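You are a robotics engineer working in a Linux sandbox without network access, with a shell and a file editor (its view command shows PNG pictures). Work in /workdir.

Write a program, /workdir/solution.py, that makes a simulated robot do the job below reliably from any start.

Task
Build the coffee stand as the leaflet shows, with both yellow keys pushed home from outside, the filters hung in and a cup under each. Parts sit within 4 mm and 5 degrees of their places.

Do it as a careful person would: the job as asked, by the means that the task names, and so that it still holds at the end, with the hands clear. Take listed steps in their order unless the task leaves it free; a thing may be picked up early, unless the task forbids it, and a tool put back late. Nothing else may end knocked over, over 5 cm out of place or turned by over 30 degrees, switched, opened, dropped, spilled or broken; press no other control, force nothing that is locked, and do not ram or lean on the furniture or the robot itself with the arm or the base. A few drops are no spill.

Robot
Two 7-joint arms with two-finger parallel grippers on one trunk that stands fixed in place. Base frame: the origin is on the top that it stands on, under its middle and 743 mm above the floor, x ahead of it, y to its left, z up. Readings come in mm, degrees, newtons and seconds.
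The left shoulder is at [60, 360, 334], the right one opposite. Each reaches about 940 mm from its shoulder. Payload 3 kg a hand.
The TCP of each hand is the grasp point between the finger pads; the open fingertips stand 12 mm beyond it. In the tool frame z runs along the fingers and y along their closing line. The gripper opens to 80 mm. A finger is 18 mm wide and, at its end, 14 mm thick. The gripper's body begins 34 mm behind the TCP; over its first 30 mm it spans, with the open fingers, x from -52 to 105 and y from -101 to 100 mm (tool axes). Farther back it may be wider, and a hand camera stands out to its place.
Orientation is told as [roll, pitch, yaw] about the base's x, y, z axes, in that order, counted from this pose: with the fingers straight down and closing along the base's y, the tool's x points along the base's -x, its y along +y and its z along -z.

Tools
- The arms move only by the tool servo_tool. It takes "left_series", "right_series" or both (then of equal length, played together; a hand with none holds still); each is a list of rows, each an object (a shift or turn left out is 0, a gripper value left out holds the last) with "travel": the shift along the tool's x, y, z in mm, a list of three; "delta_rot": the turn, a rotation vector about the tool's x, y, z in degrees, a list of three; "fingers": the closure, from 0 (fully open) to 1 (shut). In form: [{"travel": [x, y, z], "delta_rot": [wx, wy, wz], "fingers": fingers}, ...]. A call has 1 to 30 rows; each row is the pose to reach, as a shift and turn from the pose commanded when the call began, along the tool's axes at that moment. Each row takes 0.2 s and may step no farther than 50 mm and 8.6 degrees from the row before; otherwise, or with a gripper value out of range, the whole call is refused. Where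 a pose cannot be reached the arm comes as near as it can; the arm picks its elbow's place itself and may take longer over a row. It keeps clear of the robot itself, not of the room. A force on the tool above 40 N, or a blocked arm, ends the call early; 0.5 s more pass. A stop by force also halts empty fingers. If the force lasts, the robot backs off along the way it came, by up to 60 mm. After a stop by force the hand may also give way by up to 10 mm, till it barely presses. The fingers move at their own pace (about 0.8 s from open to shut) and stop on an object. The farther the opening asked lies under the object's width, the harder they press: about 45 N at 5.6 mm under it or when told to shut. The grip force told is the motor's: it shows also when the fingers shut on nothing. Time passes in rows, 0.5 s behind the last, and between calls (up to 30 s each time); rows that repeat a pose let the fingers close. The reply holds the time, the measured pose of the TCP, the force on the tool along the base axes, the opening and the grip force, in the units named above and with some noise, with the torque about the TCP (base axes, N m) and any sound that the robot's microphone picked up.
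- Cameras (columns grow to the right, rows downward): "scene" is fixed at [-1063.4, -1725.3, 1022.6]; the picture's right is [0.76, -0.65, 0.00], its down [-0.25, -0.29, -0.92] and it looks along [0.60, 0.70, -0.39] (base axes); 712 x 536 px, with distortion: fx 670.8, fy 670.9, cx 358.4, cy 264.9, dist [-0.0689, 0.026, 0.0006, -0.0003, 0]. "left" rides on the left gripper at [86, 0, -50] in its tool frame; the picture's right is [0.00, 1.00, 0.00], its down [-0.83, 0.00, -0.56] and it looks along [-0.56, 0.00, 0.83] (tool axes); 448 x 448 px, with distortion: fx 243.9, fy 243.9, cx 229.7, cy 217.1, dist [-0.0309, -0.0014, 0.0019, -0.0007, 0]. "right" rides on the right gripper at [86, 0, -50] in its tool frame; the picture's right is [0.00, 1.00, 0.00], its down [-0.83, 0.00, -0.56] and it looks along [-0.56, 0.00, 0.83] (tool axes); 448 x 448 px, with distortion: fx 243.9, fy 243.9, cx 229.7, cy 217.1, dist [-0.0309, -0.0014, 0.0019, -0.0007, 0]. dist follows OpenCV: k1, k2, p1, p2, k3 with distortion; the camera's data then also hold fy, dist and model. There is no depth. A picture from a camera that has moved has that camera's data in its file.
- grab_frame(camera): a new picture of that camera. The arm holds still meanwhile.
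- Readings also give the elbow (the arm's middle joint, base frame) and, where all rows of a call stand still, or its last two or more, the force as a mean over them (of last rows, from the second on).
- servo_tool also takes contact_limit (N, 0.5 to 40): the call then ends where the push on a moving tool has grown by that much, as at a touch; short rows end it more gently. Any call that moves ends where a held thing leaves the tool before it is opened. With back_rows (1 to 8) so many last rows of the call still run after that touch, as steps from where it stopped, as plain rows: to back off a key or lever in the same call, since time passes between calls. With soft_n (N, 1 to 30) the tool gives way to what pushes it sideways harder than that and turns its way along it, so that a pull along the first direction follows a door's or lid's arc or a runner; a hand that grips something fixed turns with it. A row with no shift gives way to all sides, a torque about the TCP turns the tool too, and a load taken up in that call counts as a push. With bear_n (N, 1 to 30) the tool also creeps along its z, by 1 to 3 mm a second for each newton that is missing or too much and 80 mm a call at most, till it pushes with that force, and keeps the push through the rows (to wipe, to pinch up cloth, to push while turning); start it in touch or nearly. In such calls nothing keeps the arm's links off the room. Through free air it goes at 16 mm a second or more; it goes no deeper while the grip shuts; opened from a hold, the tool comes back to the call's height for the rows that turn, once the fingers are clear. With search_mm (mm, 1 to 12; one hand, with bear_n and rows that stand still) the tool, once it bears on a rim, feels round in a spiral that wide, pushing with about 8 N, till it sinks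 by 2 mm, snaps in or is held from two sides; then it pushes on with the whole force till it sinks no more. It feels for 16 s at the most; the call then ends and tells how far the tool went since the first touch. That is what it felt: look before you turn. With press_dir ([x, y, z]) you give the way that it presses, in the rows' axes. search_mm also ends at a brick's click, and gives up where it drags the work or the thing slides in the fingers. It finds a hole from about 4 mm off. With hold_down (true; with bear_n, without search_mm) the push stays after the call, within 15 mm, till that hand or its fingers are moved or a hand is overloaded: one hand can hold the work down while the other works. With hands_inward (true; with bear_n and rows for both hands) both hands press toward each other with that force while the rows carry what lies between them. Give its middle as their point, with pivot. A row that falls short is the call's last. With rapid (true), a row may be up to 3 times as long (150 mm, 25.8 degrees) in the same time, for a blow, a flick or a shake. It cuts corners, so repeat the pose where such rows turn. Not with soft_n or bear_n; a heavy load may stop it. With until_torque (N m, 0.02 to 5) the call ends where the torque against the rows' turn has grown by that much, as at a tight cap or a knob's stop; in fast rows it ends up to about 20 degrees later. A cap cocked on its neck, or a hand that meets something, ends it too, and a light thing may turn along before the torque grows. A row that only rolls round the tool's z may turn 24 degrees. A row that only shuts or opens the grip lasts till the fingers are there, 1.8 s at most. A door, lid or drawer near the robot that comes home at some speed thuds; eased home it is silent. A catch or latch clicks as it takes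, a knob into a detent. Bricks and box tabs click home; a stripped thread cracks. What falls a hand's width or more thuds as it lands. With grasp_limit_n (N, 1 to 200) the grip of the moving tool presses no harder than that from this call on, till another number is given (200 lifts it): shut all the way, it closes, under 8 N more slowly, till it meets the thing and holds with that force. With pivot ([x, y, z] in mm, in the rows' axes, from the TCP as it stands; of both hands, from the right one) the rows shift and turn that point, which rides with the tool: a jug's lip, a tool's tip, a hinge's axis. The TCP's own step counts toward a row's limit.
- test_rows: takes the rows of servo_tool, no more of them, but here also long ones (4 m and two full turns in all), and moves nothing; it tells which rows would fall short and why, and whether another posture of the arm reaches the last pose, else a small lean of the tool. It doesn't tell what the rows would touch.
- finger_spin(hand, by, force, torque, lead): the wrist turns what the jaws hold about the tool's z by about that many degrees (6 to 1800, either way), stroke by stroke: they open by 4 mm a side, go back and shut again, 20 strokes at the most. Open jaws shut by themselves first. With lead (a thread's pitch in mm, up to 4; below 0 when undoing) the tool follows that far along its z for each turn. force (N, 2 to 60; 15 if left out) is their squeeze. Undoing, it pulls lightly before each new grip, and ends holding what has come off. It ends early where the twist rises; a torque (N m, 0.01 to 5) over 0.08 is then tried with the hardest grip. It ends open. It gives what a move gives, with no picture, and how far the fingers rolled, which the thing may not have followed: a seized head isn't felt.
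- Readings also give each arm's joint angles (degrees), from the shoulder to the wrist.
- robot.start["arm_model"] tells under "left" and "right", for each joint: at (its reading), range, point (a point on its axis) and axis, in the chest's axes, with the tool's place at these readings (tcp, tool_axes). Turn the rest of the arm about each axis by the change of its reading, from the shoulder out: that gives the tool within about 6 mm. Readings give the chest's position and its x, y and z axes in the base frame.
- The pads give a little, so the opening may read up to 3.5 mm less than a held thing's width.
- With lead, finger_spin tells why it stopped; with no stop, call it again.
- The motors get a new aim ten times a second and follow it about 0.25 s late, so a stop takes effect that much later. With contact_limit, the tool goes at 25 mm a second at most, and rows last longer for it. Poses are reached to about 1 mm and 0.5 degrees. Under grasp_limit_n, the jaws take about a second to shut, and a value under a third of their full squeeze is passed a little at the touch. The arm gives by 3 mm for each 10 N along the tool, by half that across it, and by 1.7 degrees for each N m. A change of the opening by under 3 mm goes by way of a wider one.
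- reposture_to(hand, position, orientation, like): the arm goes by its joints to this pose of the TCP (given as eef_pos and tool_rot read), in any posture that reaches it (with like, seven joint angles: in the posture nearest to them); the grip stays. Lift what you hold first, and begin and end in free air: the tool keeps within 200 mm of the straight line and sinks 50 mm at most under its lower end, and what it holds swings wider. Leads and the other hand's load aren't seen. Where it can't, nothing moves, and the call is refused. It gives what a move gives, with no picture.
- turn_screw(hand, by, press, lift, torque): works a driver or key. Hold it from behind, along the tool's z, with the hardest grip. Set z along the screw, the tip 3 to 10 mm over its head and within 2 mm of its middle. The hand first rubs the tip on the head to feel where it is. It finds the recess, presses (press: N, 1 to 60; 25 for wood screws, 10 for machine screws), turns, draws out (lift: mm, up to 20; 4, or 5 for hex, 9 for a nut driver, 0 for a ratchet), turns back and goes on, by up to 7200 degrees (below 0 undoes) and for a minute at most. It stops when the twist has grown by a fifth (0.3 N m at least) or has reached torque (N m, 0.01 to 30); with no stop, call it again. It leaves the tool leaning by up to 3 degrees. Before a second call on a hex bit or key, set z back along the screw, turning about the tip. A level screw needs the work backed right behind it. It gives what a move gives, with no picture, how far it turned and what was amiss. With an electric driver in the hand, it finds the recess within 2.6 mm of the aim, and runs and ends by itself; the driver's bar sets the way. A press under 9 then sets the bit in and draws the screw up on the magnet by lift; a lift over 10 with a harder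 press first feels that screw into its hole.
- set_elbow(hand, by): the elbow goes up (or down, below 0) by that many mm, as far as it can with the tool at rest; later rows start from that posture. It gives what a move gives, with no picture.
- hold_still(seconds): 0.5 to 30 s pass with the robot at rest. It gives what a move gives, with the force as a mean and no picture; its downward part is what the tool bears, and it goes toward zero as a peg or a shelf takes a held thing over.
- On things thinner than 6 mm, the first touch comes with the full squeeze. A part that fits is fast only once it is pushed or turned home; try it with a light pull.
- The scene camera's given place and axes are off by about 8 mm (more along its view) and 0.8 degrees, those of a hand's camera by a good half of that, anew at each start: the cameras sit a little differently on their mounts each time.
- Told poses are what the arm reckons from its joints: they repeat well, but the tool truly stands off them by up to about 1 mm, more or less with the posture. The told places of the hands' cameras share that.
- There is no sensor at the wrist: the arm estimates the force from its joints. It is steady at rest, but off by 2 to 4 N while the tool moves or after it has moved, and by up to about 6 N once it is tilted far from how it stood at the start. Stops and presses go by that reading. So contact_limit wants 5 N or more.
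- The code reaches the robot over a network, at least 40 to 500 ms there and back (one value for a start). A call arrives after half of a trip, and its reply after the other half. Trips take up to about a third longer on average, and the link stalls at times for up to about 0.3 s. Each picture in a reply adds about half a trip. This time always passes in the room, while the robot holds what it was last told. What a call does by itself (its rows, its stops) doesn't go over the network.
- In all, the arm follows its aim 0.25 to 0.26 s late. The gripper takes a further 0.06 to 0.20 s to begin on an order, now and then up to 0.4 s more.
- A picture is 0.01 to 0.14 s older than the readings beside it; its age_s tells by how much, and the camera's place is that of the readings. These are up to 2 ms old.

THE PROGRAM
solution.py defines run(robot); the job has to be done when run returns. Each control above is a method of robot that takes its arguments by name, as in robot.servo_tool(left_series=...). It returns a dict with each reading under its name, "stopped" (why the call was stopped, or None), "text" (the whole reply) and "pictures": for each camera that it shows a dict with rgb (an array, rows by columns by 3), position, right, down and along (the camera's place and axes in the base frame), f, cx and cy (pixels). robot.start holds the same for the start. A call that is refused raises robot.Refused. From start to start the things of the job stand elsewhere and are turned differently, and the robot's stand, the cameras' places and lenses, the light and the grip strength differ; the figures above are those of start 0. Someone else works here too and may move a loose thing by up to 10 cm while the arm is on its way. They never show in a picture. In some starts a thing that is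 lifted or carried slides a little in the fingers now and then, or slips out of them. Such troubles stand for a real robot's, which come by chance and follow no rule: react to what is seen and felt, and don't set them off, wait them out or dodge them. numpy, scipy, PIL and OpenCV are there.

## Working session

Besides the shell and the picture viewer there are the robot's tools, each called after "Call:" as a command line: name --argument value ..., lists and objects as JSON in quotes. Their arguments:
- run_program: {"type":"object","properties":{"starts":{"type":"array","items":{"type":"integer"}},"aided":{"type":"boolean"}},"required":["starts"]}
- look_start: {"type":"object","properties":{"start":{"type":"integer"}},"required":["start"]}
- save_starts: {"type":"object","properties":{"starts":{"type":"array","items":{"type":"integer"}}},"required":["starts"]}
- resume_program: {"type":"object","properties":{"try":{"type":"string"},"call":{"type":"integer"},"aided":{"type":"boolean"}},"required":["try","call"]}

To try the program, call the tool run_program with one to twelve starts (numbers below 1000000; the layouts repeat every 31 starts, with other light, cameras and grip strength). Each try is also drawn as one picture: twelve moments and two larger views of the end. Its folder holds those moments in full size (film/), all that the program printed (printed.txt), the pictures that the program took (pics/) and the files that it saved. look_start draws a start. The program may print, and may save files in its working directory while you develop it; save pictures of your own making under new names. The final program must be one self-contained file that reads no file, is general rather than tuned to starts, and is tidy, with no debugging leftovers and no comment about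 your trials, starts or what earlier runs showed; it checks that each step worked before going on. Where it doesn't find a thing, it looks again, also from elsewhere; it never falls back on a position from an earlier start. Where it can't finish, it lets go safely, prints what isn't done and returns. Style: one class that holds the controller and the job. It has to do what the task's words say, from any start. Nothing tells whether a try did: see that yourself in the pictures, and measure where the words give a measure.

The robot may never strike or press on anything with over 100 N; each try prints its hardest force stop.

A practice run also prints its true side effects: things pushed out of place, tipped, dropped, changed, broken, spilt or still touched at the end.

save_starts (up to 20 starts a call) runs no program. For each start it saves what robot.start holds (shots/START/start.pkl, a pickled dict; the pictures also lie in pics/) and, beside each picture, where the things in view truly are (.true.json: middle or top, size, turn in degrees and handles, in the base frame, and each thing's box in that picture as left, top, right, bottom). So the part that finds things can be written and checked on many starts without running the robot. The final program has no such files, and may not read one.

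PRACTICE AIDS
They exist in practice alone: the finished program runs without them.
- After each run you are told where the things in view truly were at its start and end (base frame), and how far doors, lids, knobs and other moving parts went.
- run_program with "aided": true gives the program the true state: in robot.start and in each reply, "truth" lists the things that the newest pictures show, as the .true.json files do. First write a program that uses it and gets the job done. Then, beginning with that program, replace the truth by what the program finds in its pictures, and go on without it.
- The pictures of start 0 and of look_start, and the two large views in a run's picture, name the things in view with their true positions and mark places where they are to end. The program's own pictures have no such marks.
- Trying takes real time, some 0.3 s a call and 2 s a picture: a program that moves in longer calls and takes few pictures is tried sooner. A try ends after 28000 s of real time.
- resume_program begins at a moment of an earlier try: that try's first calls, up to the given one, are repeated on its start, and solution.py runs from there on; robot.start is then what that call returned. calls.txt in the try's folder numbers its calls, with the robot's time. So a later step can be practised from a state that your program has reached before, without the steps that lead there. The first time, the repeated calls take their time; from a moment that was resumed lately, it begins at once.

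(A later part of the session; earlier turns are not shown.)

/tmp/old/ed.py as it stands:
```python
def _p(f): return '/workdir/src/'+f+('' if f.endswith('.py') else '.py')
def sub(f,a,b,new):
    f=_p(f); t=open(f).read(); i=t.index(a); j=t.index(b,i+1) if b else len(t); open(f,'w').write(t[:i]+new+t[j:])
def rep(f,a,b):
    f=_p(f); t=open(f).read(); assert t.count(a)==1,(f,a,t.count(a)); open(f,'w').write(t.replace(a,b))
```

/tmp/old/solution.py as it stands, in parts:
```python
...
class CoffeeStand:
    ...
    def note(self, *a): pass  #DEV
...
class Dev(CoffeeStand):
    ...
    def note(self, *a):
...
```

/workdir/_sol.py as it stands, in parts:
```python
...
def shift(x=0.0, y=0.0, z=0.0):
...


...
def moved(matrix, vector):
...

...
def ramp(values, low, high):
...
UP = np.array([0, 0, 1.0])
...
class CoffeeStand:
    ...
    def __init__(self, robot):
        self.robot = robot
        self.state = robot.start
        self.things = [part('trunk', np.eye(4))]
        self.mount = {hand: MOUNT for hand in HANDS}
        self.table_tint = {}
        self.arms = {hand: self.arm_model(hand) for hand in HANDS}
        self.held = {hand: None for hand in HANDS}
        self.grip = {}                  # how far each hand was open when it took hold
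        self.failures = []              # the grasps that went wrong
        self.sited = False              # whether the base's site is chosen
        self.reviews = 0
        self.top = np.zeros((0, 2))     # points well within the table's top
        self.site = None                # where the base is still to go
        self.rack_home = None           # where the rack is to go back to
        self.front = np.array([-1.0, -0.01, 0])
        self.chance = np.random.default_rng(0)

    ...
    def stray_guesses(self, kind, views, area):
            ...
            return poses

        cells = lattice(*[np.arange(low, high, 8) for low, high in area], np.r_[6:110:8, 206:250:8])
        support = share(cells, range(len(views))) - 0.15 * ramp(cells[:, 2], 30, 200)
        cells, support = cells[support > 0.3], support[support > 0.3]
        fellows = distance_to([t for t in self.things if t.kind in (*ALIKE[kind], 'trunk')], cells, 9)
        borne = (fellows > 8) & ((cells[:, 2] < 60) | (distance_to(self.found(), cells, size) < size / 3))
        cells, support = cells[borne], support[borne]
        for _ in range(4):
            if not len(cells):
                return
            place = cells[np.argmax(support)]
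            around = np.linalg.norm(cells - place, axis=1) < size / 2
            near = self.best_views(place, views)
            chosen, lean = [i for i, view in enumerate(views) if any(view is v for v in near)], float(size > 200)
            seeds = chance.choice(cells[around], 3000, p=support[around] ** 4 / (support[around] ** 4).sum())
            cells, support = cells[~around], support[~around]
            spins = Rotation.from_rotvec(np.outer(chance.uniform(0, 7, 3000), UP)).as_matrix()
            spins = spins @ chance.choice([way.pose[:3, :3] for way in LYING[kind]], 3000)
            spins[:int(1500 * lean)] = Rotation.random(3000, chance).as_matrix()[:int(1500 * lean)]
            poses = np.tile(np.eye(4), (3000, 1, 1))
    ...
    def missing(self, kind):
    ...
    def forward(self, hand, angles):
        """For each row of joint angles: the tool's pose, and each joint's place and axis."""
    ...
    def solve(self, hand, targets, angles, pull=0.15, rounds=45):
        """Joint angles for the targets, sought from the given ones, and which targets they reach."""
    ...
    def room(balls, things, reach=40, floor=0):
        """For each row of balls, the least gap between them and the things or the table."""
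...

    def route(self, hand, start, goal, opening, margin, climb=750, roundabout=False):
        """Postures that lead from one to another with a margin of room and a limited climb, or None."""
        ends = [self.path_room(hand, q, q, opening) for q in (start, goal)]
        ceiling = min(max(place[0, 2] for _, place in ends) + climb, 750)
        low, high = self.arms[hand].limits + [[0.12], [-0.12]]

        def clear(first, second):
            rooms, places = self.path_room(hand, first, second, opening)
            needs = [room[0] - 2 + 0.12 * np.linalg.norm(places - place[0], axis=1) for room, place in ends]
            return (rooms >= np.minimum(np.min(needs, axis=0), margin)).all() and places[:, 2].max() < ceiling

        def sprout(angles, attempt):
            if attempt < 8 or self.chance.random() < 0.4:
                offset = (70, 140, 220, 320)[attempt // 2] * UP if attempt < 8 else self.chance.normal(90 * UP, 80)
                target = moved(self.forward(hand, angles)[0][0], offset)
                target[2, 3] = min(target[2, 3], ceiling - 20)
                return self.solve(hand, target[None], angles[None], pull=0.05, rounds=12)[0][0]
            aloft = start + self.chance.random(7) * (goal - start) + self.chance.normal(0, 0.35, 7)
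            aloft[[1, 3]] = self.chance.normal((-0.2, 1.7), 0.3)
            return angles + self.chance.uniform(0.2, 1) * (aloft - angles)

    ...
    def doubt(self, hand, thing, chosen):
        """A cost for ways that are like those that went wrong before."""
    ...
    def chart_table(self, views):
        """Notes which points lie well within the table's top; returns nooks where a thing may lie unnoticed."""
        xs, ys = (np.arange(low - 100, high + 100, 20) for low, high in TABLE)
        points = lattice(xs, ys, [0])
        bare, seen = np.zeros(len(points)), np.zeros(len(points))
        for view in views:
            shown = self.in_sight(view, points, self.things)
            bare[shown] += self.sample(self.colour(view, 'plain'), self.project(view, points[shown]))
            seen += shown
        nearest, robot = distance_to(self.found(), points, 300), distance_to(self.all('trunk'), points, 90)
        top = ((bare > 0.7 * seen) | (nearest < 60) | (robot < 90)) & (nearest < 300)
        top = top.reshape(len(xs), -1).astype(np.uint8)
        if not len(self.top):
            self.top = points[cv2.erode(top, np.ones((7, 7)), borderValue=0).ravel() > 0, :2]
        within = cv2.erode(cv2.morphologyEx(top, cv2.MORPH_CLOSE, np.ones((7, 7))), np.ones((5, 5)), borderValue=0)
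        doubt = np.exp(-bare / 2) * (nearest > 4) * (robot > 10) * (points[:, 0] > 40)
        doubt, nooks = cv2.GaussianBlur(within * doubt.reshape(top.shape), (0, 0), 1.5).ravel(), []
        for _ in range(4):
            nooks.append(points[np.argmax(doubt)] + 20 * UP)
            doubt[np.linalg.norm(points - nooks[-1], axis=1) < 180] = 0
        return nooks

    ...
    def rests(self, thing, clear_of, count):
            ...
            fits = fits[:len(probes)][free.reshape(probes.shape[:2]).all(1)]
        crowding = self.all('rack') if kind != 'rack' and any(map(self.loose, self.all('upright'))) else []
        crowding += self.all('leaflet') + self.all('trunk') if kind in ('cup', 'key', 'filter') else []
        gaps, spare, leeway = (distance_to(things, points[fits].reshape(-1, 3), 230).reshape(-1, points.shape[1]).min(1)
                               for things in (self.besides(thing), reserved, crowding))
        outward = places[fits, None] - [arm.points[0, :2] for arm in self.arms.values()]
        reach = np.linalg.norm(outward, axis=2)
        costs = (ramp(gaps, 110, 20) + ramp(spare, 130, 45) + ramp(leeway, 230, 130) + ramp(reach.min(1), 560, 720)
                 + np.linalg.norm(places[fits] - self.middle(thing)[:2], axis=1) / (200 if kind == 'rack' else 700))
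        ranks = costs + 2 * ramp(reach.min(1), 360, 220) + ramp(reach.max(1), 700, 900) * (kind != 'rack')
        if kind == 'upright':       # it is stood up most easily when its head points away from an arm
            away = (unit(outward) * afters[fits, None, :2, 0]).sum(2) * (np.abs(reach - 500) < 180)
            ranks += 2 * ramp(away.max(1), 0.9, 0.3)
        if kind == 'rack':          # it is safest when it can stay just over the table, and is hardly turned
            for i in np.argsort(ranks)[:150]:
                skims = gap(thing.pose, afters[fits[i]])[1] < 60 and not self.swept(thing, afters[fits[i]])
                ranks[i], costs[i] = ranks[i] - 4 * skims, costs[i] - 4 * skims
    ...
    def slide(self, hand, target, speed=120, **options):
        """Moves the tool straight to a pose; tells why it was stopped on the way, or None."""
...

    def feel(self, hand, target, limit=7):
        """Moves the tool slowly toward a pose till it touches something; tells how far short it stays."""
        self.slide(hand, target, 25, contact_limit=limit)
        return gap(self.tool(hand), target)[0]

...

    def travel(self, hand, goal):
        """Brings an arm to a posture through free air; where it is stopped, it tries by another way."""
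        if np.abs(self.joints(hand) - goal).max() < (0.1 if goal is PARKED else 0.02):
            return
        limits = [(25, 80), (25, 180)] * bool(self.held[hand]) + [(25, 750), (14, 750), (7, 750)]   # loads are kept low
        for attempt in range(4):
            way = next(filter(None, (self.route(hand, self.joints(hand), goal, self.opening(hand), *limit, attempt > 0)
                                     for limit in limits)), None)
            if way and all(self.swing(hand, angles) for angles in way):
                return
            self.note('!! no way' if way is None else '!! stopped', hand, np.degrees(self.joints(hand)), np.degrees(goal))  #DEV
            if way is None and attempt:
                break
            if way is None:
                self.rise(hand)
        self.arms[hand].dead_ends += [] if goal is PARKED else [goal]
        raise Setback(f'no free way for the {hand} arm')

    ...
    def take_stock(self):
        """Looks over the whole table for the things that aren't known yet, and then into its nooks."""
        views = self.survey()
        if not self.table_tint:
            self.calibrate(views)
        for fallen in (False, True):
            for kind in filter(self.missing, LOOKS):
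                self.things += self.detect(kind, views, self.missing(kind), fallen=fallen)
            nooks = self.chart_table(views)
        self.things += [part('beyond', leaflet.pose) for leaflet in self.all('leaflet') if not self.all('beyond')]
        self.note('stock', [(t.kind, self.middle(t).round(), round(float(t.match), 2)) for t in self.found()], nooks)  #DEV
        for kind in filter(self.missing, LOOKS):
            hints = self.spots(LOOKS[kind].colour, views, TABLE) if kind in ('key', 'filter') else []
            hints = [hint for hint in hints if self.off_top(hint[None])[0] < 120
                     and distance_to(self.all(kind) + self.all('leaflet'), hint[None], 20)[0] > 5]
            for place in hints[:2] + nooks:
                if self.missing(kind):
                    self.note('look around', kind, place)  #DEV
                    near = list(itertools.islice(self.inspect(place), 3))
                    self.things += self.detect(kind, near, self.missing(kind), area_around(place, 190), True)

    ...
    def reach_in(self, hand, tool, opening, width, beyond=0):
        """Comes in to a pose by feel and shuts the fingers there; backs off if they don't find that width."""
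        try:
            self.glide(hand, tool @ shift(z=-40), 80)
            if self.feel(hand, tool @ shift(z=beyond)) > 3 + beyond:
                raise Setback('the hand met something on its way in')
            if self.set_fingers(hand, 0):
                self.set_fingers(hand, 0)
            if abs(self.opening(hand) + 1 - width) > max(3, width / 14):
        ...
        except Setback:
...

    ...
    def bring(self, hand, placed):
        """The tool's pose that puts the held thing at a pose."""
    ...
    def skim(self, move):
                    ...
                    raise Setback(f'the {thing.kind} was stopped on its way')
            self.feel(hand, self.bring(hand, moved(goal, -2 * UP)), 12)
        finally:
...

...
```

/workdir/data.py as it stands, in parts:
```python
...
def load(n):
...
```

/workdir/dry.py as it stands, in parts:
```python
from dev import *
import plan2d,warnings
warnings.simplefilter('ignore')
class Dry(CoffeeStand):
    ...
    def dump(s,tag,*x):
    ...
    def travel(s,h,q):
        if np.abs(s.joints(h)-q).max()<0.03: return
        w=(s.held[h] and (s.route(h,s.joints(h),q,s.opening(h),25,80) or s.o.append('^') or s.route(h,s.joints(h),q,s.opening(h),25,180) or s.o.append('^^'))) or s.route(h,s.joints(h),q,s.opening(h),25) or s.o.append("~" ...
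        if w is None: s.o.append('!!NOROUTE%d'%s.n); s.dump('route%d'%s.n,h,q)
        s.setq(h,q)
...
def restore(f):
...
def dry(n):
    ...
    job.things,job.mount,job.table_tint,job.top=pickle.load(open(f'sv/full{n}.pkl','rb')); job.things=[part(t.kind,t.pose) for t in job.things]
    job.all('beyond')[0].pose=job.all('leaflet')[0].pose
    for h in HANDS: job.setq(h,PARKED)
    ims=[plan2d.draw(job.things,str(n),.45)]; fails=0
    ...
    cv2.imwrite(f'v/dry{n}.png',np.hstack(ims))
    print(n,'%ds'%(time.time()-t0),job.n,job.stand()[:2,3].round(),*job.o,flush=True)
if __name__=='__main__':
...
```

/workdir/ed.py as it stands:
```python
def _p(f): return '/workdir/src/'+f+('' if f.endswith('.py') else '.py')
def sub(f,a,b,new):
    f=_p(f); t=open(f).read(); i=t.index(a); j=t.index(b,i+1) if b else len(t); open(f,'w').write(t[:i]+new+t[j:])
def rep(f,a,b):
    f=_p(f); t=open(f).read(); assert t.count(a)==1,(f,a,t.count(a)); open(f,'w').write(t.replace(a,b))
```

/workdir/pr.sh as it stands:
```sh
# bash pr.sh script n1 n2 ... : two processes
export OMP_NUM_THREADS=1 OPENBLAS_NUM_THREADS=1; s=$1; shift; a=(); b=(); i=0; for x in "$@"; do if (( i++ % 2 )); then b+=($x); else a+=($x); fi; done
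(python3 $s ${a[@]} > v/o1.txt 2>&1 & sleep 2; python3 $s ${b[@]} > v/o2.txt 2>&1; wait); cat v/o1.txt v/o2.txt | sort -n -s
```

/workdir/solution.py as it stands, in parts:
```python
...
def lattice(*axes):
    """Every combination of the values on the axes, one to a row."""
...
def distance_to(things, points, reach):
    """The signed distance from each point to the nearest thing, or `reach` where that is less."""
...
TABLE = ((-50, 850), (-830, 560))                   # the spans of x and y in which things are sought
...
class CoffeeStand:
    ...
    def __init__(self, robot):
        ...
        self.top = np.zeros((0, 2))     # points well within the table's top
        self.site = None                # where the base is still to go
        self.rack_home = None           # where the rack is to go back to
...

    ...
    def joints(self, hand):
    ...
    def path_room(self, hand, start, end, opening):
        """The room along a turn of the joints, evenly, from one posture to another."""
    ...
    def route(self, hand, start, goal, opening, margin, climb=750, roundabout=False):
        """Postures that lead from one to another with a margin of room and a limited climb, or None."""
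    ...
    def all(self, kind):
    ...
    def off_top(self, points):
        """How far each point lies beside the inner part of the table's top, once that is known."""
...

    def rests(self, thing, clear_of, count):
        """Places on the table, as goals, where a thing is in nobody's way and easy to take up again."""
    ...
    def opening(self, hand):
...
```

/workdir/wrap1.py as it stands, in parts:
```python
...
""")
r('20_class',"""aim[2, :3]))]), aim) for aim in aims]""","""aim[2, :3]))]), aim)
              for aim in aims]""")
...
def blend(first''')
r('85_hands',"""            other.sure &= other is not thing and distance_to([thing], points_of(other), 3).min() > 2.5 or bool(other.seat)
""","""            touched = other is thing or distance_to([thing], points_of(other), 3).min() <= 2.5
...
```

```bash
cd /workdir && for d in runs/022_*; do grep -q "passed its limit" $d/log.txt && { echo "== $d"; grep -B5 -A3 "passed its limit" $d/log.txt | cut -c1-150; }; done | head -70
```

```text
== runs/022_start62
[603 1201s r1813]   look l
[603 1201s r1813] confirm filter 0.44 470 [3.7 7.4]
[603 1201s r1814] !! in-hand search 0.69 [41.9 43.9]
[603 1201s r1814] SETBACK holding the filter has slid in the fingers
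[604 1208s r1826]   repos l dq=0 [244.9 -48.1 411.1] F [-1.8 -1.4 -1.4] op 12.2 
[605 1209s r1830]   repos l dq=16 [359.3  22.5 325. ] F [-0.6  0.3 -1.8] op 12.5 stopped (left hand): the force on the tool passed its limit at 40 N (
[606 1212s r1834]   servo l contac=15 [373.7  27.7 363.3] F [-1.5 -1.2 -0.1] op 12.5 
[606 1212s r1834] !! stopped left [ 26.6  -9.7  10.3 124.3  24.1  80.4 -99.6] [-14.3  -0.3   2.2 153.   82.   53.3 -85.1]
[607 1214s r1836]   repos l dq=1 [589.2 262.4 342.3] F [-2.4 -2.3  0.1] op 12.5 
== runs/022_start67
[119 207s r440]   servo l  [233.8 -91.9  80.2] F [-1.9 -0.8  0.4] op 60.2 
[120 210s r442]   servo l contac=7 [234.4 -93.1  39.4] F [-1.  -1.2  1.3] op 60.2 TOUCH
[121 212s r445]   servo l  [234.4 -93.1  39.4] F [-0.3 -2.5  0.1] op 41.8 
[122 213s r447]   servo l  [234.6 -92.4  48.5] F [ -1.1  -1.5 -10.6] op 41.8 
[123 219s r456]   servo l  [317.1  -9.3  48.9] F [  0.8  -1.3 -11. ] op 41.8 
[124 221s r459]   servo l contac=12 [318.   -9.8  39.5] F [ -0.6  -1.5 -10.3] op 41.8 stopped in row 3 (left hand): the force on the tool passed its l
[125 222s r460]   servo l  [318.9 -10.3  39.6] F [-0.1 -1.3  0.9] op 59.8 
[126 223s r462]   servo l  [318.3 -10.4  64.3] F [ 0.2 -1.5  1.4] op 59.8 
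[127 225s r463]   servo l  [317.9  -9.3 129.6] F [-1.9 -1.6 -1.4] op 59.8 
== runs/022_start68
[147 278s r539]   repos l dq=12 [ 223.8 -105.1  200. ] F [0.9 1.1 1.1] op 60.5 
[148 280s r541]   repos l dq=1 [ 224.  -105.1  130.2] F [ 0.  -0.9  0.8] op 60.5 
[149 280s r542]   look l
[149 280s r542] confirm base 0.84 221 [0.7 0.1]
[150 281s r544]   servo l  [ 224.3 -104.8   79.3] F [ 0.2 -1.9  1.3] op 60.5 
[151 284s r548]   servo l contac=7 [ 224.2 -104.7   39.6] F [ 1.3 -2.3  0.8] op 60.1 stopped in row 9 (left hand): the force on the tool passed its li
[152 286s r551]   servo l  [ 224.1 -104.7   39.6] F [ 1.4 -2.1  0.5] op 41.9 
[153 287s r553]   servo l  [ 224.5 -104.5   49.6] F [  0.5  -2.6 -10.4] op 41.9 
[154 291s r559]   servo l  [283.6 -87.1  48.2] F [  1.5  -0.3 -11.8] op 41.9 
== runs/022_start70
[105 200s r406]   servo l  [ 202.8 -110.2   48.4] F [  0.6   0.9 -12.4] op 41.6 
[106 204s r413]   servo l  [227.9 -31.   51.5] F [  1.3  -0.7 -10.7] op 41.6 
[107 209s r420]   servo l  [250.7  49.2  51.3] F [  0.1  -0.8 -11.5] op 41.6 
[108 214s r428]   servo l  [275.5 129.4  49.6] F [ -0.6  -2.1 -10. ] op 41.6 
[109 215s r430]   servo l contac=12 [275.4 130.   41. ] F [-0.9 -0.1 -2.9] op 41.6 
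[110 216s r432]   servo l  [275.5 129.8  41. ] F [ 0.5 -0.4  1.3] op 59.7 stopped in row 1 (left hand): the force on the tool passed its limit at 40 N
[111 218s r434]   servo l  [277.8 124.5  65.7] F [-0.5  1.1 -1.9] op 59.7 
[112 219s r435]   servo l  [283.3 114.  129.3] F [0.5 1.6 1.1] op 59.7 
[112 219s r435] CHECKPOINT 112
== runs/022_start80
[57 123s r324]   repos l dq=7 [170.2 -42.9 129.7] F [ 1.2 -2.6 -1.4] op 59.7 
[58 123s r327]   look l
[58 123s r327] confirm base 0.7 221 [0.5 0.3]
[59 125s r329]   servo l  [171.2 -43.7  79.9] F [ 0.2 -0.4  1.2] op 59.7 
[60 128s r333]   servo l contac=7 [170.6 -41.8  39.3] F [ 0.7 -1.8  0.9] op 59.8 TOUCH
[61 129s r336]   servo l  [171.3 -40.9  39.7] F [-0.4 -3.6 -0.2] op 56.0 stopped in row 1 (left hand): the force on the tool passed its limit at 40 N 
[62 131s r339]   servo l  [171.  -41.6  40. ] F [ 0.8 -5.5 -0.8] op 41.9 
[63 133s r342]   servo l  [171.2 -41.2  49.1] F [ -1.   -0.9 -13. ] op 41.9 
[64 137s r351]   servo l  [236.6   5.1  48.9] F [ -0.9  -2.7 -10.4] op 41.9 
```

```bash
cd /workdir && python3 - <<'E'
import glob,re,numpy as np
for d in sorted(glob.glob('runs/0[12]*_start*/log.txt')):
    if d<'runs/016': continue
    L=open(d).read().splitlines()
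    for i,l in enumerate(L):
        m=re.search(r'SETBACK the (\w+) slipped',l)
        if m:
            k=m.group(1); prev=[x for x in L[max(0,i-8):i] if re.search(r'(repos|servo) [lr]',x)]
            pos=[np.array(re.search(r'\[([-\d. ]+)\] F',x).group(1).split(),float) for x in prev]
            ctl=[re.search(r'(repos|servo)',x).group(1) for x in prev]
            s=next((x for x in L[i:i+400] if f'seek {k}' in x),'')
            mm=re.search(r'seek \w+ (\w+) \[([-\d. ]+)\]',s)
            if mm and pos:
                q=np.array(mm.group(2).split(),float); print(d[5:16],k,'at',pos[-1].round(),'->',mm.group(1),q.round(),'far %.0f'%np.linalg.norm(q[:2]-pos[-1][:2]))
E
```

```text
016_start17 cup at [ 592. -360.  132.] -> True [ 616. -419.   23.] far 64
016_start17 cup at [ 575. -421.  128.] -> False [ 569. -420.   39.] far 6
016_start21 rack at [ 334. -485.  187.] -> True [ 334. -484.   50.] far 0
016_start21 rack at [ 254. -578.  186.] -> True [ 280. -556.   50.] far 34
016_start7/ base at [ 244. -181.  138.] -> True [ 233. -199.   15.] far 21
017_start35 base at [ 215. -190.  139.] -> True [ 215. -192.   15.] far 2
017_start35 base at [ 217. -193.  140.] -> True [ 216. -195.   15.] far 2
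017_start40 upright at [321. 234. 119.] -> True [329. 249.   7.] far 17
017_start40 upright at [334. 130. 175.] -> True [302. 229.  16.] far 104
017_start40 upright at [278. 228. 116.] -> True [298. 233.   7.] far 21
017_start51 board at [471. 285. 104.] -> True [476. 275.   7.] far 12
017_start51 cup at [ 596. -539.  131.] -> True [ 666. -520.   23.] far 73
017_start51 cup at [ 664. -511.  111.] -> True [ 668. -528.   23.] far 17
017_start54 base at [230. -42. 138.] -> True [228. -42.  15.] far 2
017_start54 filter at [ 621. -456.  116.] -> True [ 580. -396.   17.] far 72
017_start56 upright at [268. 321. 106.] -> True [244. 318.   7.] far 24
017_start56 upright at [270. 308. 103.] -> True [251. 311.   7.] far 19
017_start56 upright at [272. 300. 103.] -> True [268. 315.   7.] far 15
017_start56 filter at [ 224. -637.  128.] -> True [ 265. -607.   18.] far 50
017_start59 base at [257. -44. 140.] -> True [258. -44.  15.] far 1
017_start59 upright at [267. 347. 104.] -> True [238. 333.   7.] far 32
017_start59 upright at [262. 322.  99.] -> True [258. 356.   7.] far 34
017_start59 upright at [284. 350. 106.] -> True [263. 343.   8.] far 22
017_start59 cup at [455. -15. 133.] -> True [507. -69.  23.] far 75
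017_start59 key at [524. 310.  94.] -> True [514. 293.  11.] far 20
017_start59 filter at [401. 411. 131.] -> True [387. 474.  18.] far 64
020_start31 upright at [ 252. -327.  102.] -> True [ 262. -309.    7.] far 20
020_start34 base at [ 197. -142.  143.] -> True [ 197. -142.   15.] far 1
020_start34 base at [ 201. -136.  144.] -> True [ 202. -140.   15.] far 4
020_start36 board at [465. 446. 105.] -> True [463. 454.   8.] far 8
020_start36 cup at [563. 216. 544.] -> True [546. 193.  23.] far 29
020_start36 cup at [ 447. -145.  201.] -> True [ 497. -200.   37.] far 74
020_start36 key at [356. 299. 113.] -> True [426. 260.  11.] far 80
020_start36 rack at [ 369. -462.  187.] -> False [ 369. -462.   50.] far 0
020_start39 key at [ 596. -524.  221.] -> False [ 586. -541.   11.] far 19
020_start39 base at [ 209. -114.  144.] -> True [ 206. -103.   15.] far 12
020_start39 base at [ 210. -114.  143.] -> True [ 208. -102.   15.] far 12
020_start39 base at [215. -18. 134.] -> True [215. -73.  15.] far 54
020_start39 base at [212. -34. 133.] -> True [215. -75.  15.] far 41
020_start39 cup at [ 404. -218.  132.] -> True [ 345. -181.   23.] far 70
020_start39 cup at [ 394. -182.  104.] -> True [ 438. -196.   29.] far 46
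020_start39 board at [509. 409. 106.] -> True [513. 407.   7.] far 5
020_start41 base at [221. -84. 138.] -> True [221. -84.  15.] far 1
020_start41 filter at [ 494. -656.  201.] -> True [ 507. -638.   17.] far 23
020_start46 key at [528. -14. 100.] -> True [523. -34.  11.] far 21
020_start46 key at [ 425. -148.  313.] -> True [ 490. -190.    8.] far 77
020_start47 filter at [ 280. -280.  147.] -> True [ 329. -235.   53.] far 67
020_start47 key at [391. 333. 104.] -> True [400. 317.  11.] far 18
020_start47 key at [317. 186. 293.] -> True [337. 198.  11.] far 23
020_start47 rack at [ 396. -517.  186.] -> True [ 396. -505.   50.] far 12
021_start36 board at [356. 159. 164.] -> True [340. 150.   9.] far 18
021_start46 cup at [ 461. -764.  132.] -> True [ 516. -846.   23.] far 98
021_start47 filter at [428. 313. 126.] -> True [440. 334.  18.] far 24
021_start49 upright at [268. 351. 106.] -> True [254. 346.   7.] far 15
021_start49 upright at [278. 341. 106.] -> True [283. 330.   7.] far 12
021_start53 base at [ 226. -186.  136.] -> True [ 225. -187.   15.] far 2
021_start53 base at [285. -86. 148.] -> True [281. -85.  15.] far 4
021_start53 key at [ 328. -210.  338.] -> True [407. -18.   8.] far 208
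021_start53 key at [461. -19. 257.] -> True [520. 121.   8.] far 152
021_start53 filter at [  64. -616.  128.] -> True [ 113. -616.   18.] far 49
021_start55 upright at [ 278. -293.  106.] -> True [ 192. -295.    7.] far 86
021_start57 upright at [ 301. -365.  105.] -> True [ 232. -693.    7.] far 335
021_start57 upright at [ 344. -594.  162.] -> True [ 232. -693.    7.] far 150
021_start61 key at [438.  31. 105.] -> True [407.  20.   8.] far 33
021_start61 base at [ 222. -204.  143.] -> True [ 221. -203.   15.] far 1
021_start61 base at [ 222. -205.  142.] -> True [ 222. -204.   15.] far 1
022_start62 upright at [ 253. -326.  107.] -> True [ 269. -361.    7.] far 38
022_start63 base at [ 284. -113.  144.] -> True [ 281. -114.   15.] far 3
022_start64 base at [ 274. -101.  142.] -> True [ 270. -110.   15.] far 10
022_start65 base at [ 197. -140.  136.] -> True [ 197. -139.   15.] far 1
022_start65 base at [ 196. -138.  138.] -> True [ 196. -136.   15.] far 2
022_start65 base at [353.   7. 128.] -> True [317.   8.  15.] far 36
022_start66 base at [ 216. -191.  142.] -> True [ 216. -195.   15.] far 4
022_start66 base at [ 221. -187.  145.] -> True [ 220. -196.   15.] far 9
022_start66 upright at [ 308. -362.  107.] -> True [ 272. -461.    7.] far 105
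022_start67 board at [340. 154. 103.] -> True [590. 416.   7.] far 363
022_start67 filter at [ 268. -358.  127.] -> True [ 250. -413.   18.] far 57
022_start69 base at [293. -99. 148.] -> True [ 289. -103.   15.] far 5
022_start69 base at [ 289. -102.  137.] -> True [ 290. -101.   15.] far 1
022_start73 upright at [180. 190. 108.] -> True [199. 185.   7.] far 20
022_start73 cup at [ 450. -262.  133.] -> True [ 442. -185.   29.] far 78
022_start73 filter at [ 252. -720.  292.] -> True [ 254. -798.   19.] far 78
022_start80 upright at [ 355. -264.   44.] -> True [ 329. -258.    7.] far 27
022_start80 filter at [ 612. -536.  130.] -> True [ 609. -480.   17.] far 56
```

```bash
cd /workdir && cp solution.py /tmp/final_023.py && cp -r src /tmp/src_023 && python3 - <<'E'
from ed import *
rep('20_class',"""        self.site = None                # where""","""        self.brink = np.zeros((0, 2))   # points beyond it or behind the leaflet, where a thing would be lost
        self.site = None                # where""")
rep('60_plan','''    def rests(self, thing''','''    def chart_brink(self):
        points = lattice(*[np.arange(low - 100, high + 100, 20) for low, high in TABLE], [120])
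        self.brink = points[(self.off_top(points) > 50) | (distance_to(self.all('leaflet'), points, 1) < 1), :2]

    def inland(self, points):
        """How far each point lies from the places where a thing would be lost if it fell."""
        return np.linalg.norm(points[:, None, :2] - self.brink, axis=2).min(1, initial=500)

    def rests(self, thing''')
rep('80_look',"""        self.note('stock',""","""        self.chart_brink()
        self.note('stock',""")
s=open('dry.py').read()
s=s.replace("job.all('beyond')[0].pose=job.all('leaflet')[0].pose\n","job.all('beyond')[0].pose=job.all('leaflet')[0].pose; job.chart_brink(); job.stat=[]\n")
a=s.index("        w=(s.held[h] and"); b=s.index("        if w is None")
s=s[:a]+'''        q0=s.joints(h); t0=time.time()
        for k,lim in enumerate(s.limits(h) if hasattr(s,'limits') else [(25,80),(25,180)]*bool(s.held[h])+[(25,750),(14,750),(7,750)]):
            if w:=s.route(h,q0,q,s.opening(h),*lim): break
        if s.held[h] and w:
            P=np.vstack([s.path_room(h,a,b,20)[1] for a,b in zip([q0]+w,w)]); d=s.inland(P)
            s.stat.append((s.held[h].kind,k,d[0],d[-1],d.min(),P[:,2].max(),np.linalg.norm(np.diff(P,axis=0),axis=1).sum(),time.time()-t0))
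'''+s[b:]
s=s.replace("    print(n,'%ds'","    pickle.dump(job.stat,open(f'v/stat{os.environ.get(\"TAG\",\"\")}_{n}.pkl','wb'))\n    print(n,'%ds'").replace("import plan2d,warnings","import plan2d,warnings,os")
open('dry.py','w').write(s)
open('stat.py_','w')
open('t65.py','w').write('''import pickle,glob,sys,numpy as np
for tag in sys.argv[1:]:
    S=[(f[-7:-4],)+x for f in sorted(glob.glob(f'v/stat{tag}_*.pkl')) for x in pickle.load(open(f,'rb'))]
    A=np.array([x[2:] for x in S])
    print(tag,len(S),'tiers',np.bincount(A[:,0].astype(int)),'ends<90',(A[:,1:3].min(1)<90).sum(),'ends<130',(A[:,1:3].min(1)<130).sum(),'path<30',(A[:,3]<30).sum(),'path<70',(A[:,3]<70).sum(),'z>400',(A[:,4]>400).sum(),'len %.0f'%A[:,5].mean(),'time %.1f'%A[:,6].mean())
    for x in S:
        if x[5]<50: print('  ',x[0],x[1],np.round(x[2:]))
''')
E
rm -f stat.py_; TAG=a bash pr.sh dry.py 13 7 9 14 18 1 5 22 | cut -c1-250; python3 t65.py a
```

```text
1 45s 15 [339. -51.] bo:l0/0 cu:r0/0 ke:l20/20 ke:r0/0 ba:l0/0 U:l24/66 U:r34/56 C:r0/0 C:l30/30 B:l0/0 K:r0/0 K:l15/15 pl pr F:r52/20 fi^r25/58 F:l7/7 pl pr
5 73s 19 [318.  -9.] bo:l12/12 cu:r0/0 ke:l0/0 ba:l0/0 skim ra:r30/30 U:r34/56 U:l34/56 C:r0/0 C:r30/30 B:l0/0 K:l0/0 ke:l40/40 K:l15/15 pr pl fi^r40/71 F:l7/7 skim ra:r15/15 fi^r32/72 F:r7/7 skim R:r30/30 pr pl
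7 54s 17 [337. -26.] bo:l0/0 cu:r0/0 ke:r0/0 ba:l0/0 fi:r15/10 U:r34/56 U:l34/56 C:r0/0 C:r30/30 B:l0/0 K:r0/0 K:r15/15 pr pl F:r41/66 skim ra:r50/50 fi^r32/72 F:r7/7 skim R:r50/50 pr pl
9 58s 17 [346. -71.] cu:l0/0 ke:l0/0 ba:l0/0 skim ra:r50/50 U:r34/56 U:l34/56 C:l0/0 C:l30/30 bo:l24/24 B:r0/0 K:l0/0 K:r30/30 pr pl skim ra:r50/50 F:r22/64 fi^r33/65 F:l12/12 skim R:r50/50 pr pl
13 64s 17 [311. -95.] cu:l0/0 ke:r0/0 ba:l0/0 fi:r39/37 skim ra:r50/50 U:r24/66 U:l34/56 C:l0/0 C:r0/0 B:r12/12 K:r0/0 K:l15/15 pl pr fi^r30/72 F:l7/7 fi^r21/65 F:l7/7 skim R:r50/50 pl pr
14 171s 22 [ 312. -189.] bo:r0/0 cu:r0/0 ke:r0/0 fi:r37/29 ba:l12/12 FLY ra:r50/50 up:r24/24 U:r12/78 U:r34/56 C:l0/0 cu:r0/0 C:r15/15 B:r24/24 K:l0/0 ke:r0/0 ke:r45/25 K:r30/30 pl pl F:r34/78 fi:r29/29 fi^r20/71 F:r46/46 FLY R:r50/50 pl pl
18 111s 23 [326. -19.] cu:l0/0 cu:l0/0 ke:r0/0 ba:l0/0 fi:r40/46 up:l34/34 fi:l6/40 skim ra:r50/50 U:l34/56 U:r34/56 C:l0/0 C:l30/30 bo:l24/24 B:r0/0 K:r0/0 skim ra:r15/15 K:r30/30 pr pl fi^l30/72 F:l7/7 skim ra:r0/0 fi^r17/58 F:r12/12 skim R:r50/50 
22 50s 16 [321. -20.] bo:l0/0 ke:r0/0 ba:l0/0 fi:r22/22 U:r34/56 up:r12/12 U:l34/56 C:r30/30 C:l30/30 B:l0/0 K:r0/0 K:r30/30 pl pr F:r41/66 skim ra:r30/30 F:r28/21 skim R:r50/50 pl pr
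a 138 tiers [129   8   1] ends<90 33 ends<130 55 path<30 9 path<70 27 z>400 18 len 530 time 0.4
   a_1 cup [1.000e+00 8.700e+01 3.110e+02 1.200e+01 2.990e+02 1.055e+03 2.000e+00]
   a_1 key [0.000e+00 9.700e+01 3.300e+02 1.400e+01 3.200e+02 1.345e+03 1.000e+00]
   _13 key [   0.   62.  261.   45.  338. 1180.    0.]
   _13 filter [  0. 101. 233.  39. 409. 791.   0.]
   _14 filter [0.000e+00 4.800e+01 2.870e+02 2.900e+01 4.090e+02 1.086e+03 1.000e+00]
   _18 cup [  0.  87. 324.  23. 199. 878.   1.]
   _18 board [  0. 310. 267.   9. 182. 788.   2.]
   _22 key [   0.   62.  304.    3.  338. 1286.    0.]
   a_5 key [  0.  73. 268.   7. 338. 933.   0.]
   a_5 filter [  0. 190. 240.  24. 350. 793.   0.]
   a_7 cup [  0. 230.  87.  41. 205. 707.   0.]
   a_7 key [   0.   69.  286.   18.  338. 1421.    0.]
   a_9 key [  0.  61. 284.  38. 278. 955.   0.]
   a_9 filter [  0.  48. 221.  48. 351. 900.   0.]
```

```bash
cd /workdir && python3 - <<'E'
from ed import *
rep('50_arm','''    def route(self, hand, start, goal, opening, margin, climb=750, roundabout=False):
        """Postures that lead from one to another with a margin of room and a limited climb, or None."""
        ends = [self.path_room(hand, q, q, opening) for q in (start, goal)]
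        ceiling = min(max(place[0, 2] for _, place in ends) + climb, 750)
''','''    def route(self, hand, start, goal, opening, margin, climb, inset, roundabout=False):
        """Postures that lead from one to another, or None.

        The way has a `margin` of room and a limited `climb`, and keeps an `inset` from the table's brink.
        """
        ends = [self.path_room(hand, q, q, opening) for q in (start, goal)]
        ceiling = min(max(place[0, 2] for _, place in ends) + climb, 750)
''')
rep('50_arm','''            rooms, places = self.path_room(hand, first, second, opening)
            needs = [room[0] - 2 + 0.12 * np.linalg.norm(places - place[0], axis=1) for room, place in ends]
            return (rooms >= np.minimum(np.min(needs, axis=0), margin)).all() and places[:, 2].max() < ceiling
''','''            rooms, places = self.path_room(hand, first, second, opening)
            away = [np.linalg.norm(places - place[0], axis=1) for _, place in ends]
            needs = np.min([room[0] - 2 + 0.12 * far for (room, _), far in zip(ends, away)], axis=0)
            insets = np.min([self.inland(place) - 25 + 0.1 * far for (_, place), far in zip(ends, away)], axis=0)
            return ((rooms >= np.minimum(needs, margin)).all() and places[:, 2].max() < ceiling
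                    and (self.inland(places) >= np.minimum(insets, inset)).all())
''')
rep('70_move','''    def travel(self, hand, goal):''','''    def limits(self, hand):
        """The margin, climb and inset of a route, the most careful first: loads are kept low and over the table."""
        loaded = [(25, 80, 110), (25, 180, 110), (18, 180, 70), (25, 180, 0)]
        return loaded * bool(self.held[hand]) + [(25, 750, 0), (14, 750, 0), (7, 750, 0)]

    def travel(self, hand, goal):''')
rep('70_move','''        limits = [(25, 80), (25, 180)] * bool(self.held[hand]) + [(25, 750), (14, 750), (7, 750)]   # loads are kept low
''','')
rep('70_move','for limit in limits)), None)','for limit in self.limits(hand))), None)')
rep('60_plan','''                 + np.linalg.norm(places[fits] - self.middle''','''                 + 2 * ramp(self.inland(places[fits]), 190, 70)
                 + np.linalg.norm(places[fits] - self.middle''')
E
TAG=b bash pr.sh dry.py 13 7 9 14 18 1 5 22 | cut -c1-280; sed -i 's/import pickle,glob,sys,numpy as np/import pickle,glob,sys,numpy as np; np.set_printoptions(suppress=True)/' t65.py; python3 t65.py b
```

```text
Traceback (most recent call last):
  File "/workdir/dry.py", line 64, in <module>
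    for a in sys.argv[1:]: dry(int(a))
                           ~~~^^^^^^^^
  File "/workdir/dry.py", line 51, in dry
    if not job.advance(): break
           ~~~~~~~~~~~^^
  File "/workdir/_sol.py", line 2509, in advance
    self.perform(move)
    ~~~~~~~~~~~~^^^^^^
  File "/workdir/dry.py", line 30, in perform
    s.go(h,m.taking(),m.grasp.opening); T=t.pose@m.grasp.pose; s.sl(h,T); s.held[h]=t; t.in_hand=inverse(m.grasp.pose); s.set_fingers(h,m.grasp.width)
    ~~~~^^^^^^^^^^^^^^^^^^^^^^^^^^^^^^
  File "/workdir/_sol.py", line 1925, in go
    self.travel(hand, goal)
    ~~~~~~~~~~~^^^^^^^^^^^^
  File "/workdir/dry.py", line 14, in travel
    if w:=s.route(h,q0,q,s.opening(h),*lim): break
          ~~~~~~~^^^^^^^^^^^^^^^^^^^^^^^^^^
  File "/workdir/_sol.py", line 1415, in route
    if not roundabout and clear(start, goal):
                          ~~~~~^^^^^^^^^^^^^
  File "/workdir/_sol.py", line 1397, in clear
    insets = np.min([self.inland(place) - 25 + 0.1 * far for (_, place), far in zip(ends, away)], axis=0)
                     ~~~~~~~~~~~~~~~~~~~~~~~~^~~~~~~~~~~
ValueError: operands could not be broadcast together with shapes (2,) (67,) 
Traceback (most recent call last):
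  File "/workdir/dry.py", line 64, in <module>
    for a in sys.argv[1:]: dry(int(a))
                           ~~~^^^^^^^^
  File "/workdir/dry.py", line 51, in dry
    if not job.advance(): break
           ~~~~~~~~~~~^^
  File "/workdir/_sol.py", line 2509, in advance
    self.perform(move)
    ~~~~~~~~~~~~^^^^^^
  File "/workdir/dry.py", line 30, in perform
    s.go(h,m.taking(),m.grasp.opening); T=t.pose@m.grasp.pose; s.sl(h,T); s.held[h]=t; t.in_hand=inverse(m.grasp.pose); s.set_fingers(h,m.grasp.width)
    ~~~~^^^^^^^^^^^^^^^^^^^^^^^^^^^^^^
  File "/workdir/_sol.py", line 1925, in go
    self.travel(hand, goal)
    ~~~~~~~~~~~^^^^^^^^^^^^
  File "/workdir/dry.py", line 14, in travel
    if w:=s.route(h,q0,q,s.opening(h),*lim): break
          ~~~~~~~^^^^^^^^^^^^^^^^^^^^^^^^^^
  File "/workdir/_sol.py", line 1415, in route
    if not roundabout and clear(start, goal):
                          ~~~~~^^^^^^^^^^^^^
  File "/workdir/_sol.py", line 1397, in clear
    insets = np.min([self.inland(place) - 25 + 0.1 * far for (_, place), far in zip(ends, away)], axis=0)
                     ~~~~~~~~~~~~~~~~~~~~~~~~^~~~~~~~~~~
ValueError: operands could not be broadcast together with shapes (2,) (57,) Traceback (most recent call last):
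  File "/workdir/t65.py", line 5, in <module>
    print(tag,len(S),'tiers',np.bincount(A[:,0].astype(int)),'ends<90',(A[:,1:3].min(1)<90).sum(),'ends<130',(A[:,1:3].min(1)<130).sum(),'path<30',(A[:,3]<30).sum(),'path<70',(A[:,3]<70).sum(),'z>400',(A[:,4]>400).sum(),'len %.0f'%A[:,5].mean(),'time %.1f'%A[:,6].mean())
                                         ~^^^^^
IndexError: too many indices for array: array is 1-dimensional, but 2 were indexed
```

```bash
cd /workdir && python3 - <<'E'
from ed import *
rep('50_arm','self.inland(place) - 25','self.inland(place)[0] - 25')
E
TAG=b bash pr.sh dry.py 13 7 9 14 18 1 5 22 | cut -c1-280; python3 t65.py b
```

```text
1 45s 15 [339. -51.] bo:l0/0 cu:r0/0 ke:r20/20 ke:r0/0 ba:l0/0 U:l34/56 U:r34/56 C:r0/0 C:l30/30 B:l0/0 K:r0/0 K:r15/15 pr pl F:r52/20 fi^r25/58 F:l7/7 pr pl
5 87s 19 [318.  -9.] bo:l12/12 cu:r0/0 ke:r0/0 ba:l0/0 bo:l12/12 FLY ra:r30/30 U:r34/56 U:l34/56 C:r30/30 C:l30/30 B:l0/0 K:r30/30 ke:l40/40 K:l15/15 pl pr fi^r22/72 F:r45/45 fi^r40/71 F:r7/7 skim R:r30/30 pl pr
7 50s 17 [337. -26.] bo:l0/0 cu:r0/0 ke:r0/0 ba:l0/0 fi:r22/13 U:r34/56 U:l34/56 C:r0/0 C:r30/30 B:l0/0 K:r0/0 K:l0/0 pl pr F:r41/66 skim ra:r50/50 fi^r32/72 F:r7/7 skim R:r50/50 pl pr
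9 65s 18 [346. -71.] cu:l0/0 ke:l0/0 ba:l0/0 skim ra:r50/50 U:r34/56 U:l34/56 C:l0/0 C:l30/30 bo:l24/24 B:l12/12 K:l0/0 K:r30/30 pr pl skim ra:r50/50 F:r22/64 skim ra:r50/50 fi^r32/72 F:l7/7 skim R:r50/50 pr pl
13 58s 17 [311. -95.] cu:l0/0 ke:r0/0 ba:l0/0 fi:r40/56 skim ra:r50/50 U:r24/66 U:l34/56 C:l0/0 C:r0/0 B:r12/12 K:r15/15 K:l15/15 pl pr fi^r21/65 F:l7/7 fi^r41/66 F:l7/7 skim R:r50/50 pl pr
14 201s 22 [ 312. -189.] bo:r0/0 cu:r0/0 ke:r0/0 skim ra:r0/0 ba:l12/12 fi:r1/10 up:r24/24 U:r12/78 U:r34/56 !!NOROUTE9 C:l0/0 C:r30/30 B:r24/24 K:l0/0 ke:r30/30 ke:r15/15 ke:r15/15 ke:r45/25 K:r15/15 pl pl F:r33/72 fi:r17/17 F:r20/71 skim R:r0/0 pl pl
18 105s 21 [326. -19.] cu:l0/0 cu:l0/0 ke:r0/0 ba:l0/0 fi:r40/34 up:r34/34 fi:r22/52 FLY ra:r50/50 U:r24/66 U:l34/56 C:l0/0 C:l30/30 bo:l24/24 B:l0/0 K:r0/0 K:r30/30 pr pl fi^r30/72 F:l7/7 fi^r17/58 F:r0/0 skim R:r50/50 pr pl
22 66s 16 [321. -20.] bo:l0/0 ke:r0/0 ba:l0/0 fi:r22/22 U:r34/56 up:r12/12 U:l34/56 C:r30/30 C:l30/30 B:l0/0 K:r0/0 K:r30/30 pl pr F:r41/66 skim ra:r30/30 F:r43/36 skim R:r50/50 pl pr
b 137 tiers [135   2] ends<90 5 ends<130 18 path<30 0 path<70 4 z>400 18 len 446 time 0.4
   _14 filter [   0.   48.  284.   41.  409. 1039.    1.]
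   b_9 filter [  0.  49. 207.  49. 350. 991.   0.]
```

```bash
cd /workdir && python3 - <<'E'
from ed import *
rep('60_plan','''                 + 2 * ramp(self.inland(places[fits]), 190, 70)
''','''                 + 1.5 * ramp(self.inland(places[fits]), 170, 70) * (kind != 'rack')
''')
rep('70_move','''    def feel(self, hand, target, limit=7):''','''    def feel(self, hand, target, limit=7, speed=25):''')
rep('70_move','self.slide(hand, target, 25, contact_limit=limit)','self.slide(hand, target, speed, contact_limit=limit)')
rep('85_hands','if self.feel(hand, tool @ shift(z=beyond)) > 3 + beyond:','if self.feel(hand, tool @ shift(z=beyond), speed=10 if beyond else 25) > 3 + beyond:')
rep('85_hands','self.feel(hand, self.bring(hand, moved(goal, -2 * UP)), 12)','self.feel(hand, self.bring(hand, moved(goal, -2 * UP)), 12, 8)')
rep('90_job','''        if self.missing(kind):
            self.take_stock()
        if self.missing(kind):
            raise''','''        while self.missing(kind) and self.searches < 4:
            self.take_stock()
            self.searches = self.searches + 1 if self.missing(kind) else 0
        if self.missing(kind):
            raise''')
rep('20_class','''        self.reviews = 0
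''','''        self.searches = 0               # how often in a row the table was searched in vain
        self.reviews = 0
''')
rep('60_plan','''        for _ in range(4):
            nooks.append(points[np.argmax(doubt)] + 20 * UP)
            doubt[np.linalg.norm(points - nooks[-1], axis=1) < 180] = 0
        return nooks
''','''        while doubt.any() and len(nooks) < 4 + 4 * self.searches:
            nooks.append(points[np.argmax(doubt)] + 20 * UP)
            doubt[np.linalg.norm(points - nooks[-1], axis=1) < 180] = 0
        return nooks[-4:]
''')
rep('60_plan','''"""Notes which points lie well within the table's top; returns nooks where a thing may lie unnoticed."""''','''"""Notes which points lie well within the table's top; returns further nooks where a thing may lie."""''')
E
python3 - <<'E'
import sys; sys.argv=['x','1','2']
from dry import *
job,(h,q)=restore('v/st_14_route9.pkl'); job.searches=0
print(h,np.degrees(job.joints(h)).round(),np.degrees(q).round(),job.held)
print([job.path_room(h,x,x,job.opening(h))[0][0] for x in (job.joints(h),q)], np.degrees(job.joints('right')).round())
for i in range(3):
    t0=time.time(); print([job.route(h,job.joints(h),q,job.opening(h),*l) is not None for l in job.limits(h)],time.time()-t0)
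E
```

```text
left [-85. -28.   0. 128.   0.  80. -20.] [ 42.  32.   9. 104.  -7.  44. -58.] {'left': None, 'right': None}
[np.float64(38.0), np.float64(38.0)] [-85. -28.   0. 128.   0.  80. -20.]
[True, True, True] 16.92458176612854
[True, False, False] 21.96274447441101
[False, False, True] 22.51843523979187
```

```bash
cd /workdir && python3 - <<'E'
import sys; sys.argv=['x','1','2']
from dry import *
job,(h,q)=restore('v/st_14_route9.pkl'); job.searches=0
s=job.joints(h); w=np.r_[q[0],s[1:]]
print(job.forward(h,q)[0][0][:3,3], job.forward(h,s)[0][0][:3,3], job.forward(h,w)[0][0][:3,3])
up=[job.solve(h,moved(job.forward(h,q)[0][0],d*UP)[None],q[None],pull=.05,rounds=12)[0][0] for d in (70,140,220,320)]
for a,b in [(s,q),(s,w),(w,q)]+[(w,u) for u in up]+[(u,q) for u in up]+[(s,u) for u in up]:
    r,p=job.path_room(h,a,b,80); print(r.min().round(),p[np.argmin(r)].round())
E
```

```text
[ 479.24 -135.81  132.  ] [ 95.28 763.51 459.24] [362.35  90.71 459.24]
-139.0 [657. 262. 256.]
-17.0 [445. 235. 459.]
38.0 [362.  91. 459.]
38.0 [362.  91. 459.]
38.0 [362.  91. 459.]
38.0 [362.  91. 459.]
38.0 [362.  91. 459.]
38.0 [ 479. -136.  202.]
38.0 [ 479. -136.  272.]
38.0 [ 479. -136.  352.]
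38.0 [ 479. -136.  452.]
-127.0 [647. 268. 304.]
-122.0 [639. 267. 350.]
-119.0 [634. 265. 403.]
-121.0 [632. 262. 473.]
```

```bash
cd /workdir && python3 - <<'E'
from ed import *
rep('50_arm','''            aloft[[1, 3]] = self.chance.normal((-0.2, 1.7), 0.3)
''','''            aloft[[1, 3]] = self.chance.normal(self.chance.choice([(-0.2, 1.7), (-0.8, 2.4)]), 0.3)     # high or folded
''')
E
python3 - <<'E'
import sys; sys.argv=['x','1','2']
from dry import *
job,(h,q)=restore('v/st_14_route9.pkl'); job.searches=0
for i in range(4):
    t0=time.time(); print([job.route(h,job.joints(h),q,job.opening(h),*l) is not None for l in job.limits(h)],time.time()-t0)
E
```

```text
[True, True, True] 8.898757696151733
[True, True, True] 10.396950483322144
[True, True, True] 7.685556173324585
[True, True, True] 7.146756887435913
```

```bash
cd /workdir && (TAG=c bash pr.sh dry.py $(seq 0 30) > v/dry_c.txt 2>&1; python3 t65.py c >> v/dry_c.txt) ; cut -c1-260 v/dry_c.txt
```

```text
Still running in the background as job /tmp/bash_jobs.1000/dfbdff029ec4 (pid 15217).
```

```bash
cd /workdir && grep -h -A1 "sits filter\|set filter" runs/022_start6[26]/log.txt | cut -c1-330 | head -24
```

```text
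[125 267s r516] set filter False [19.4 16.9]
[125 267s r516]     truth [([535.0, 207.0, 17.0], 128.0, 72), ([400.0, -533.0, 17.0], 35.0, 72)] [([320.0, 4.0, 15.0], 90.0)] mine [([400.3, -530.9, 18.0], 36), ([533.2, 208.1, 17.9], 128)]
--
[494 990s r1511] sits filter True 2.5 0.8
[494 990s r1511]     truth [([295.0, 69.0, 179.0], 154.0, 0), ([400.0, -533.0, 17.0], 35.0, 72)] [([320.0, 4.0, 15.0], 90.0)] mine [([400.3, -530.9, 18.0], 36), ([290.9, 68.0, 178.9], 155)]
[494 990s r1511] set filter True [0.8 0.2]
[494 990s r1511]     truth [([295.0, 69.0, 179.0], 154.0, 0), ([400.0, -533.0, 17.0], 35.0, 72)] [([320.0, 4.0, 15.0], 90.0)] mine [([400.3, -530.9, 18.0], 36), ([289.8, 70.2, 178.7], 155)]
--
[515 1021s r1558] sits filter True 3.8 6.2
[515 1021s r1558]     truth [([285.0, 54.0, 179.0], -179.0, 0), ([400.0, -533.0, 17.0], 35.0, 72)] [([320.0, 4.0, 15.0], 90.0)] mine [([400.3, -530.9, 18.0], 36), ([285.6, 59.4, 177.1], 180)]
[515 1021s r1558] set filter False [2.5 6.2]
[515 1021s r1558]     truth [([285.0, 54.0, 179.0], -179.0, 0), ([400.0, -533.0, 17.0], 35.0, 72)] [([320.0, 4.0, 15.0], 90.0)] mine [([400.3, -530.9, 18.0], 36), ([285.6, 59.4, 177.1], 180)]
--
[524 1035s r1575] sits filter True 3.5 1.4
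[524 1035s r1575]     truth [([285.0, 54.0, 179.0], -179.0, 0), ([400.0, -533.0, 17.0], 35.0, 72)] [([320.0, 4.0, 15.0], 90.0)] mine [([400.3, -530.9, 18.0], 36), ([284.3, 53.7, 178.3], -179)]
--
[581 1161s r1764] sits filter True 1.1 0.5
[581 1161s r1764]     truth [([285.0, 54.0, 179.0], -179.0, 0), ([352.0, -49.0, 179.0], -1.0, 0)] [([320.0, 4.0, 15.0], 90.0)] mine [([352.5, -47.7, 179.7], 0), ([286.7, 56.3, 178.7], 180)]
[581 1161s r1764] set filter True [0. 0.]
[581 1161s r1764]     truth [([285.0, 54.0, 179.0], -179.0, 0), ([352.0, -49.0, 179.0], -1.0, 0)] [([320.0, 4.0, 15.0], 90.0)] mine [([352.6, -47.8, 178.6], 0), ([286.7, 56.3, 178.7], 180)]
--
[616 1226s r1857] set filter False [39.5 34.3]
[616 1226s r1857]     truth [([287.0, 52.0, 179.0], -169.0, 0), ([490.0, 312.0, 17.0], -22.0, 72)] [([320.0, 4.0, 15.0], 90.0)] mine [([435.7, 331.0, 15.6], -27), ([286.7, 56.3, 178.7], 180)]
--
```

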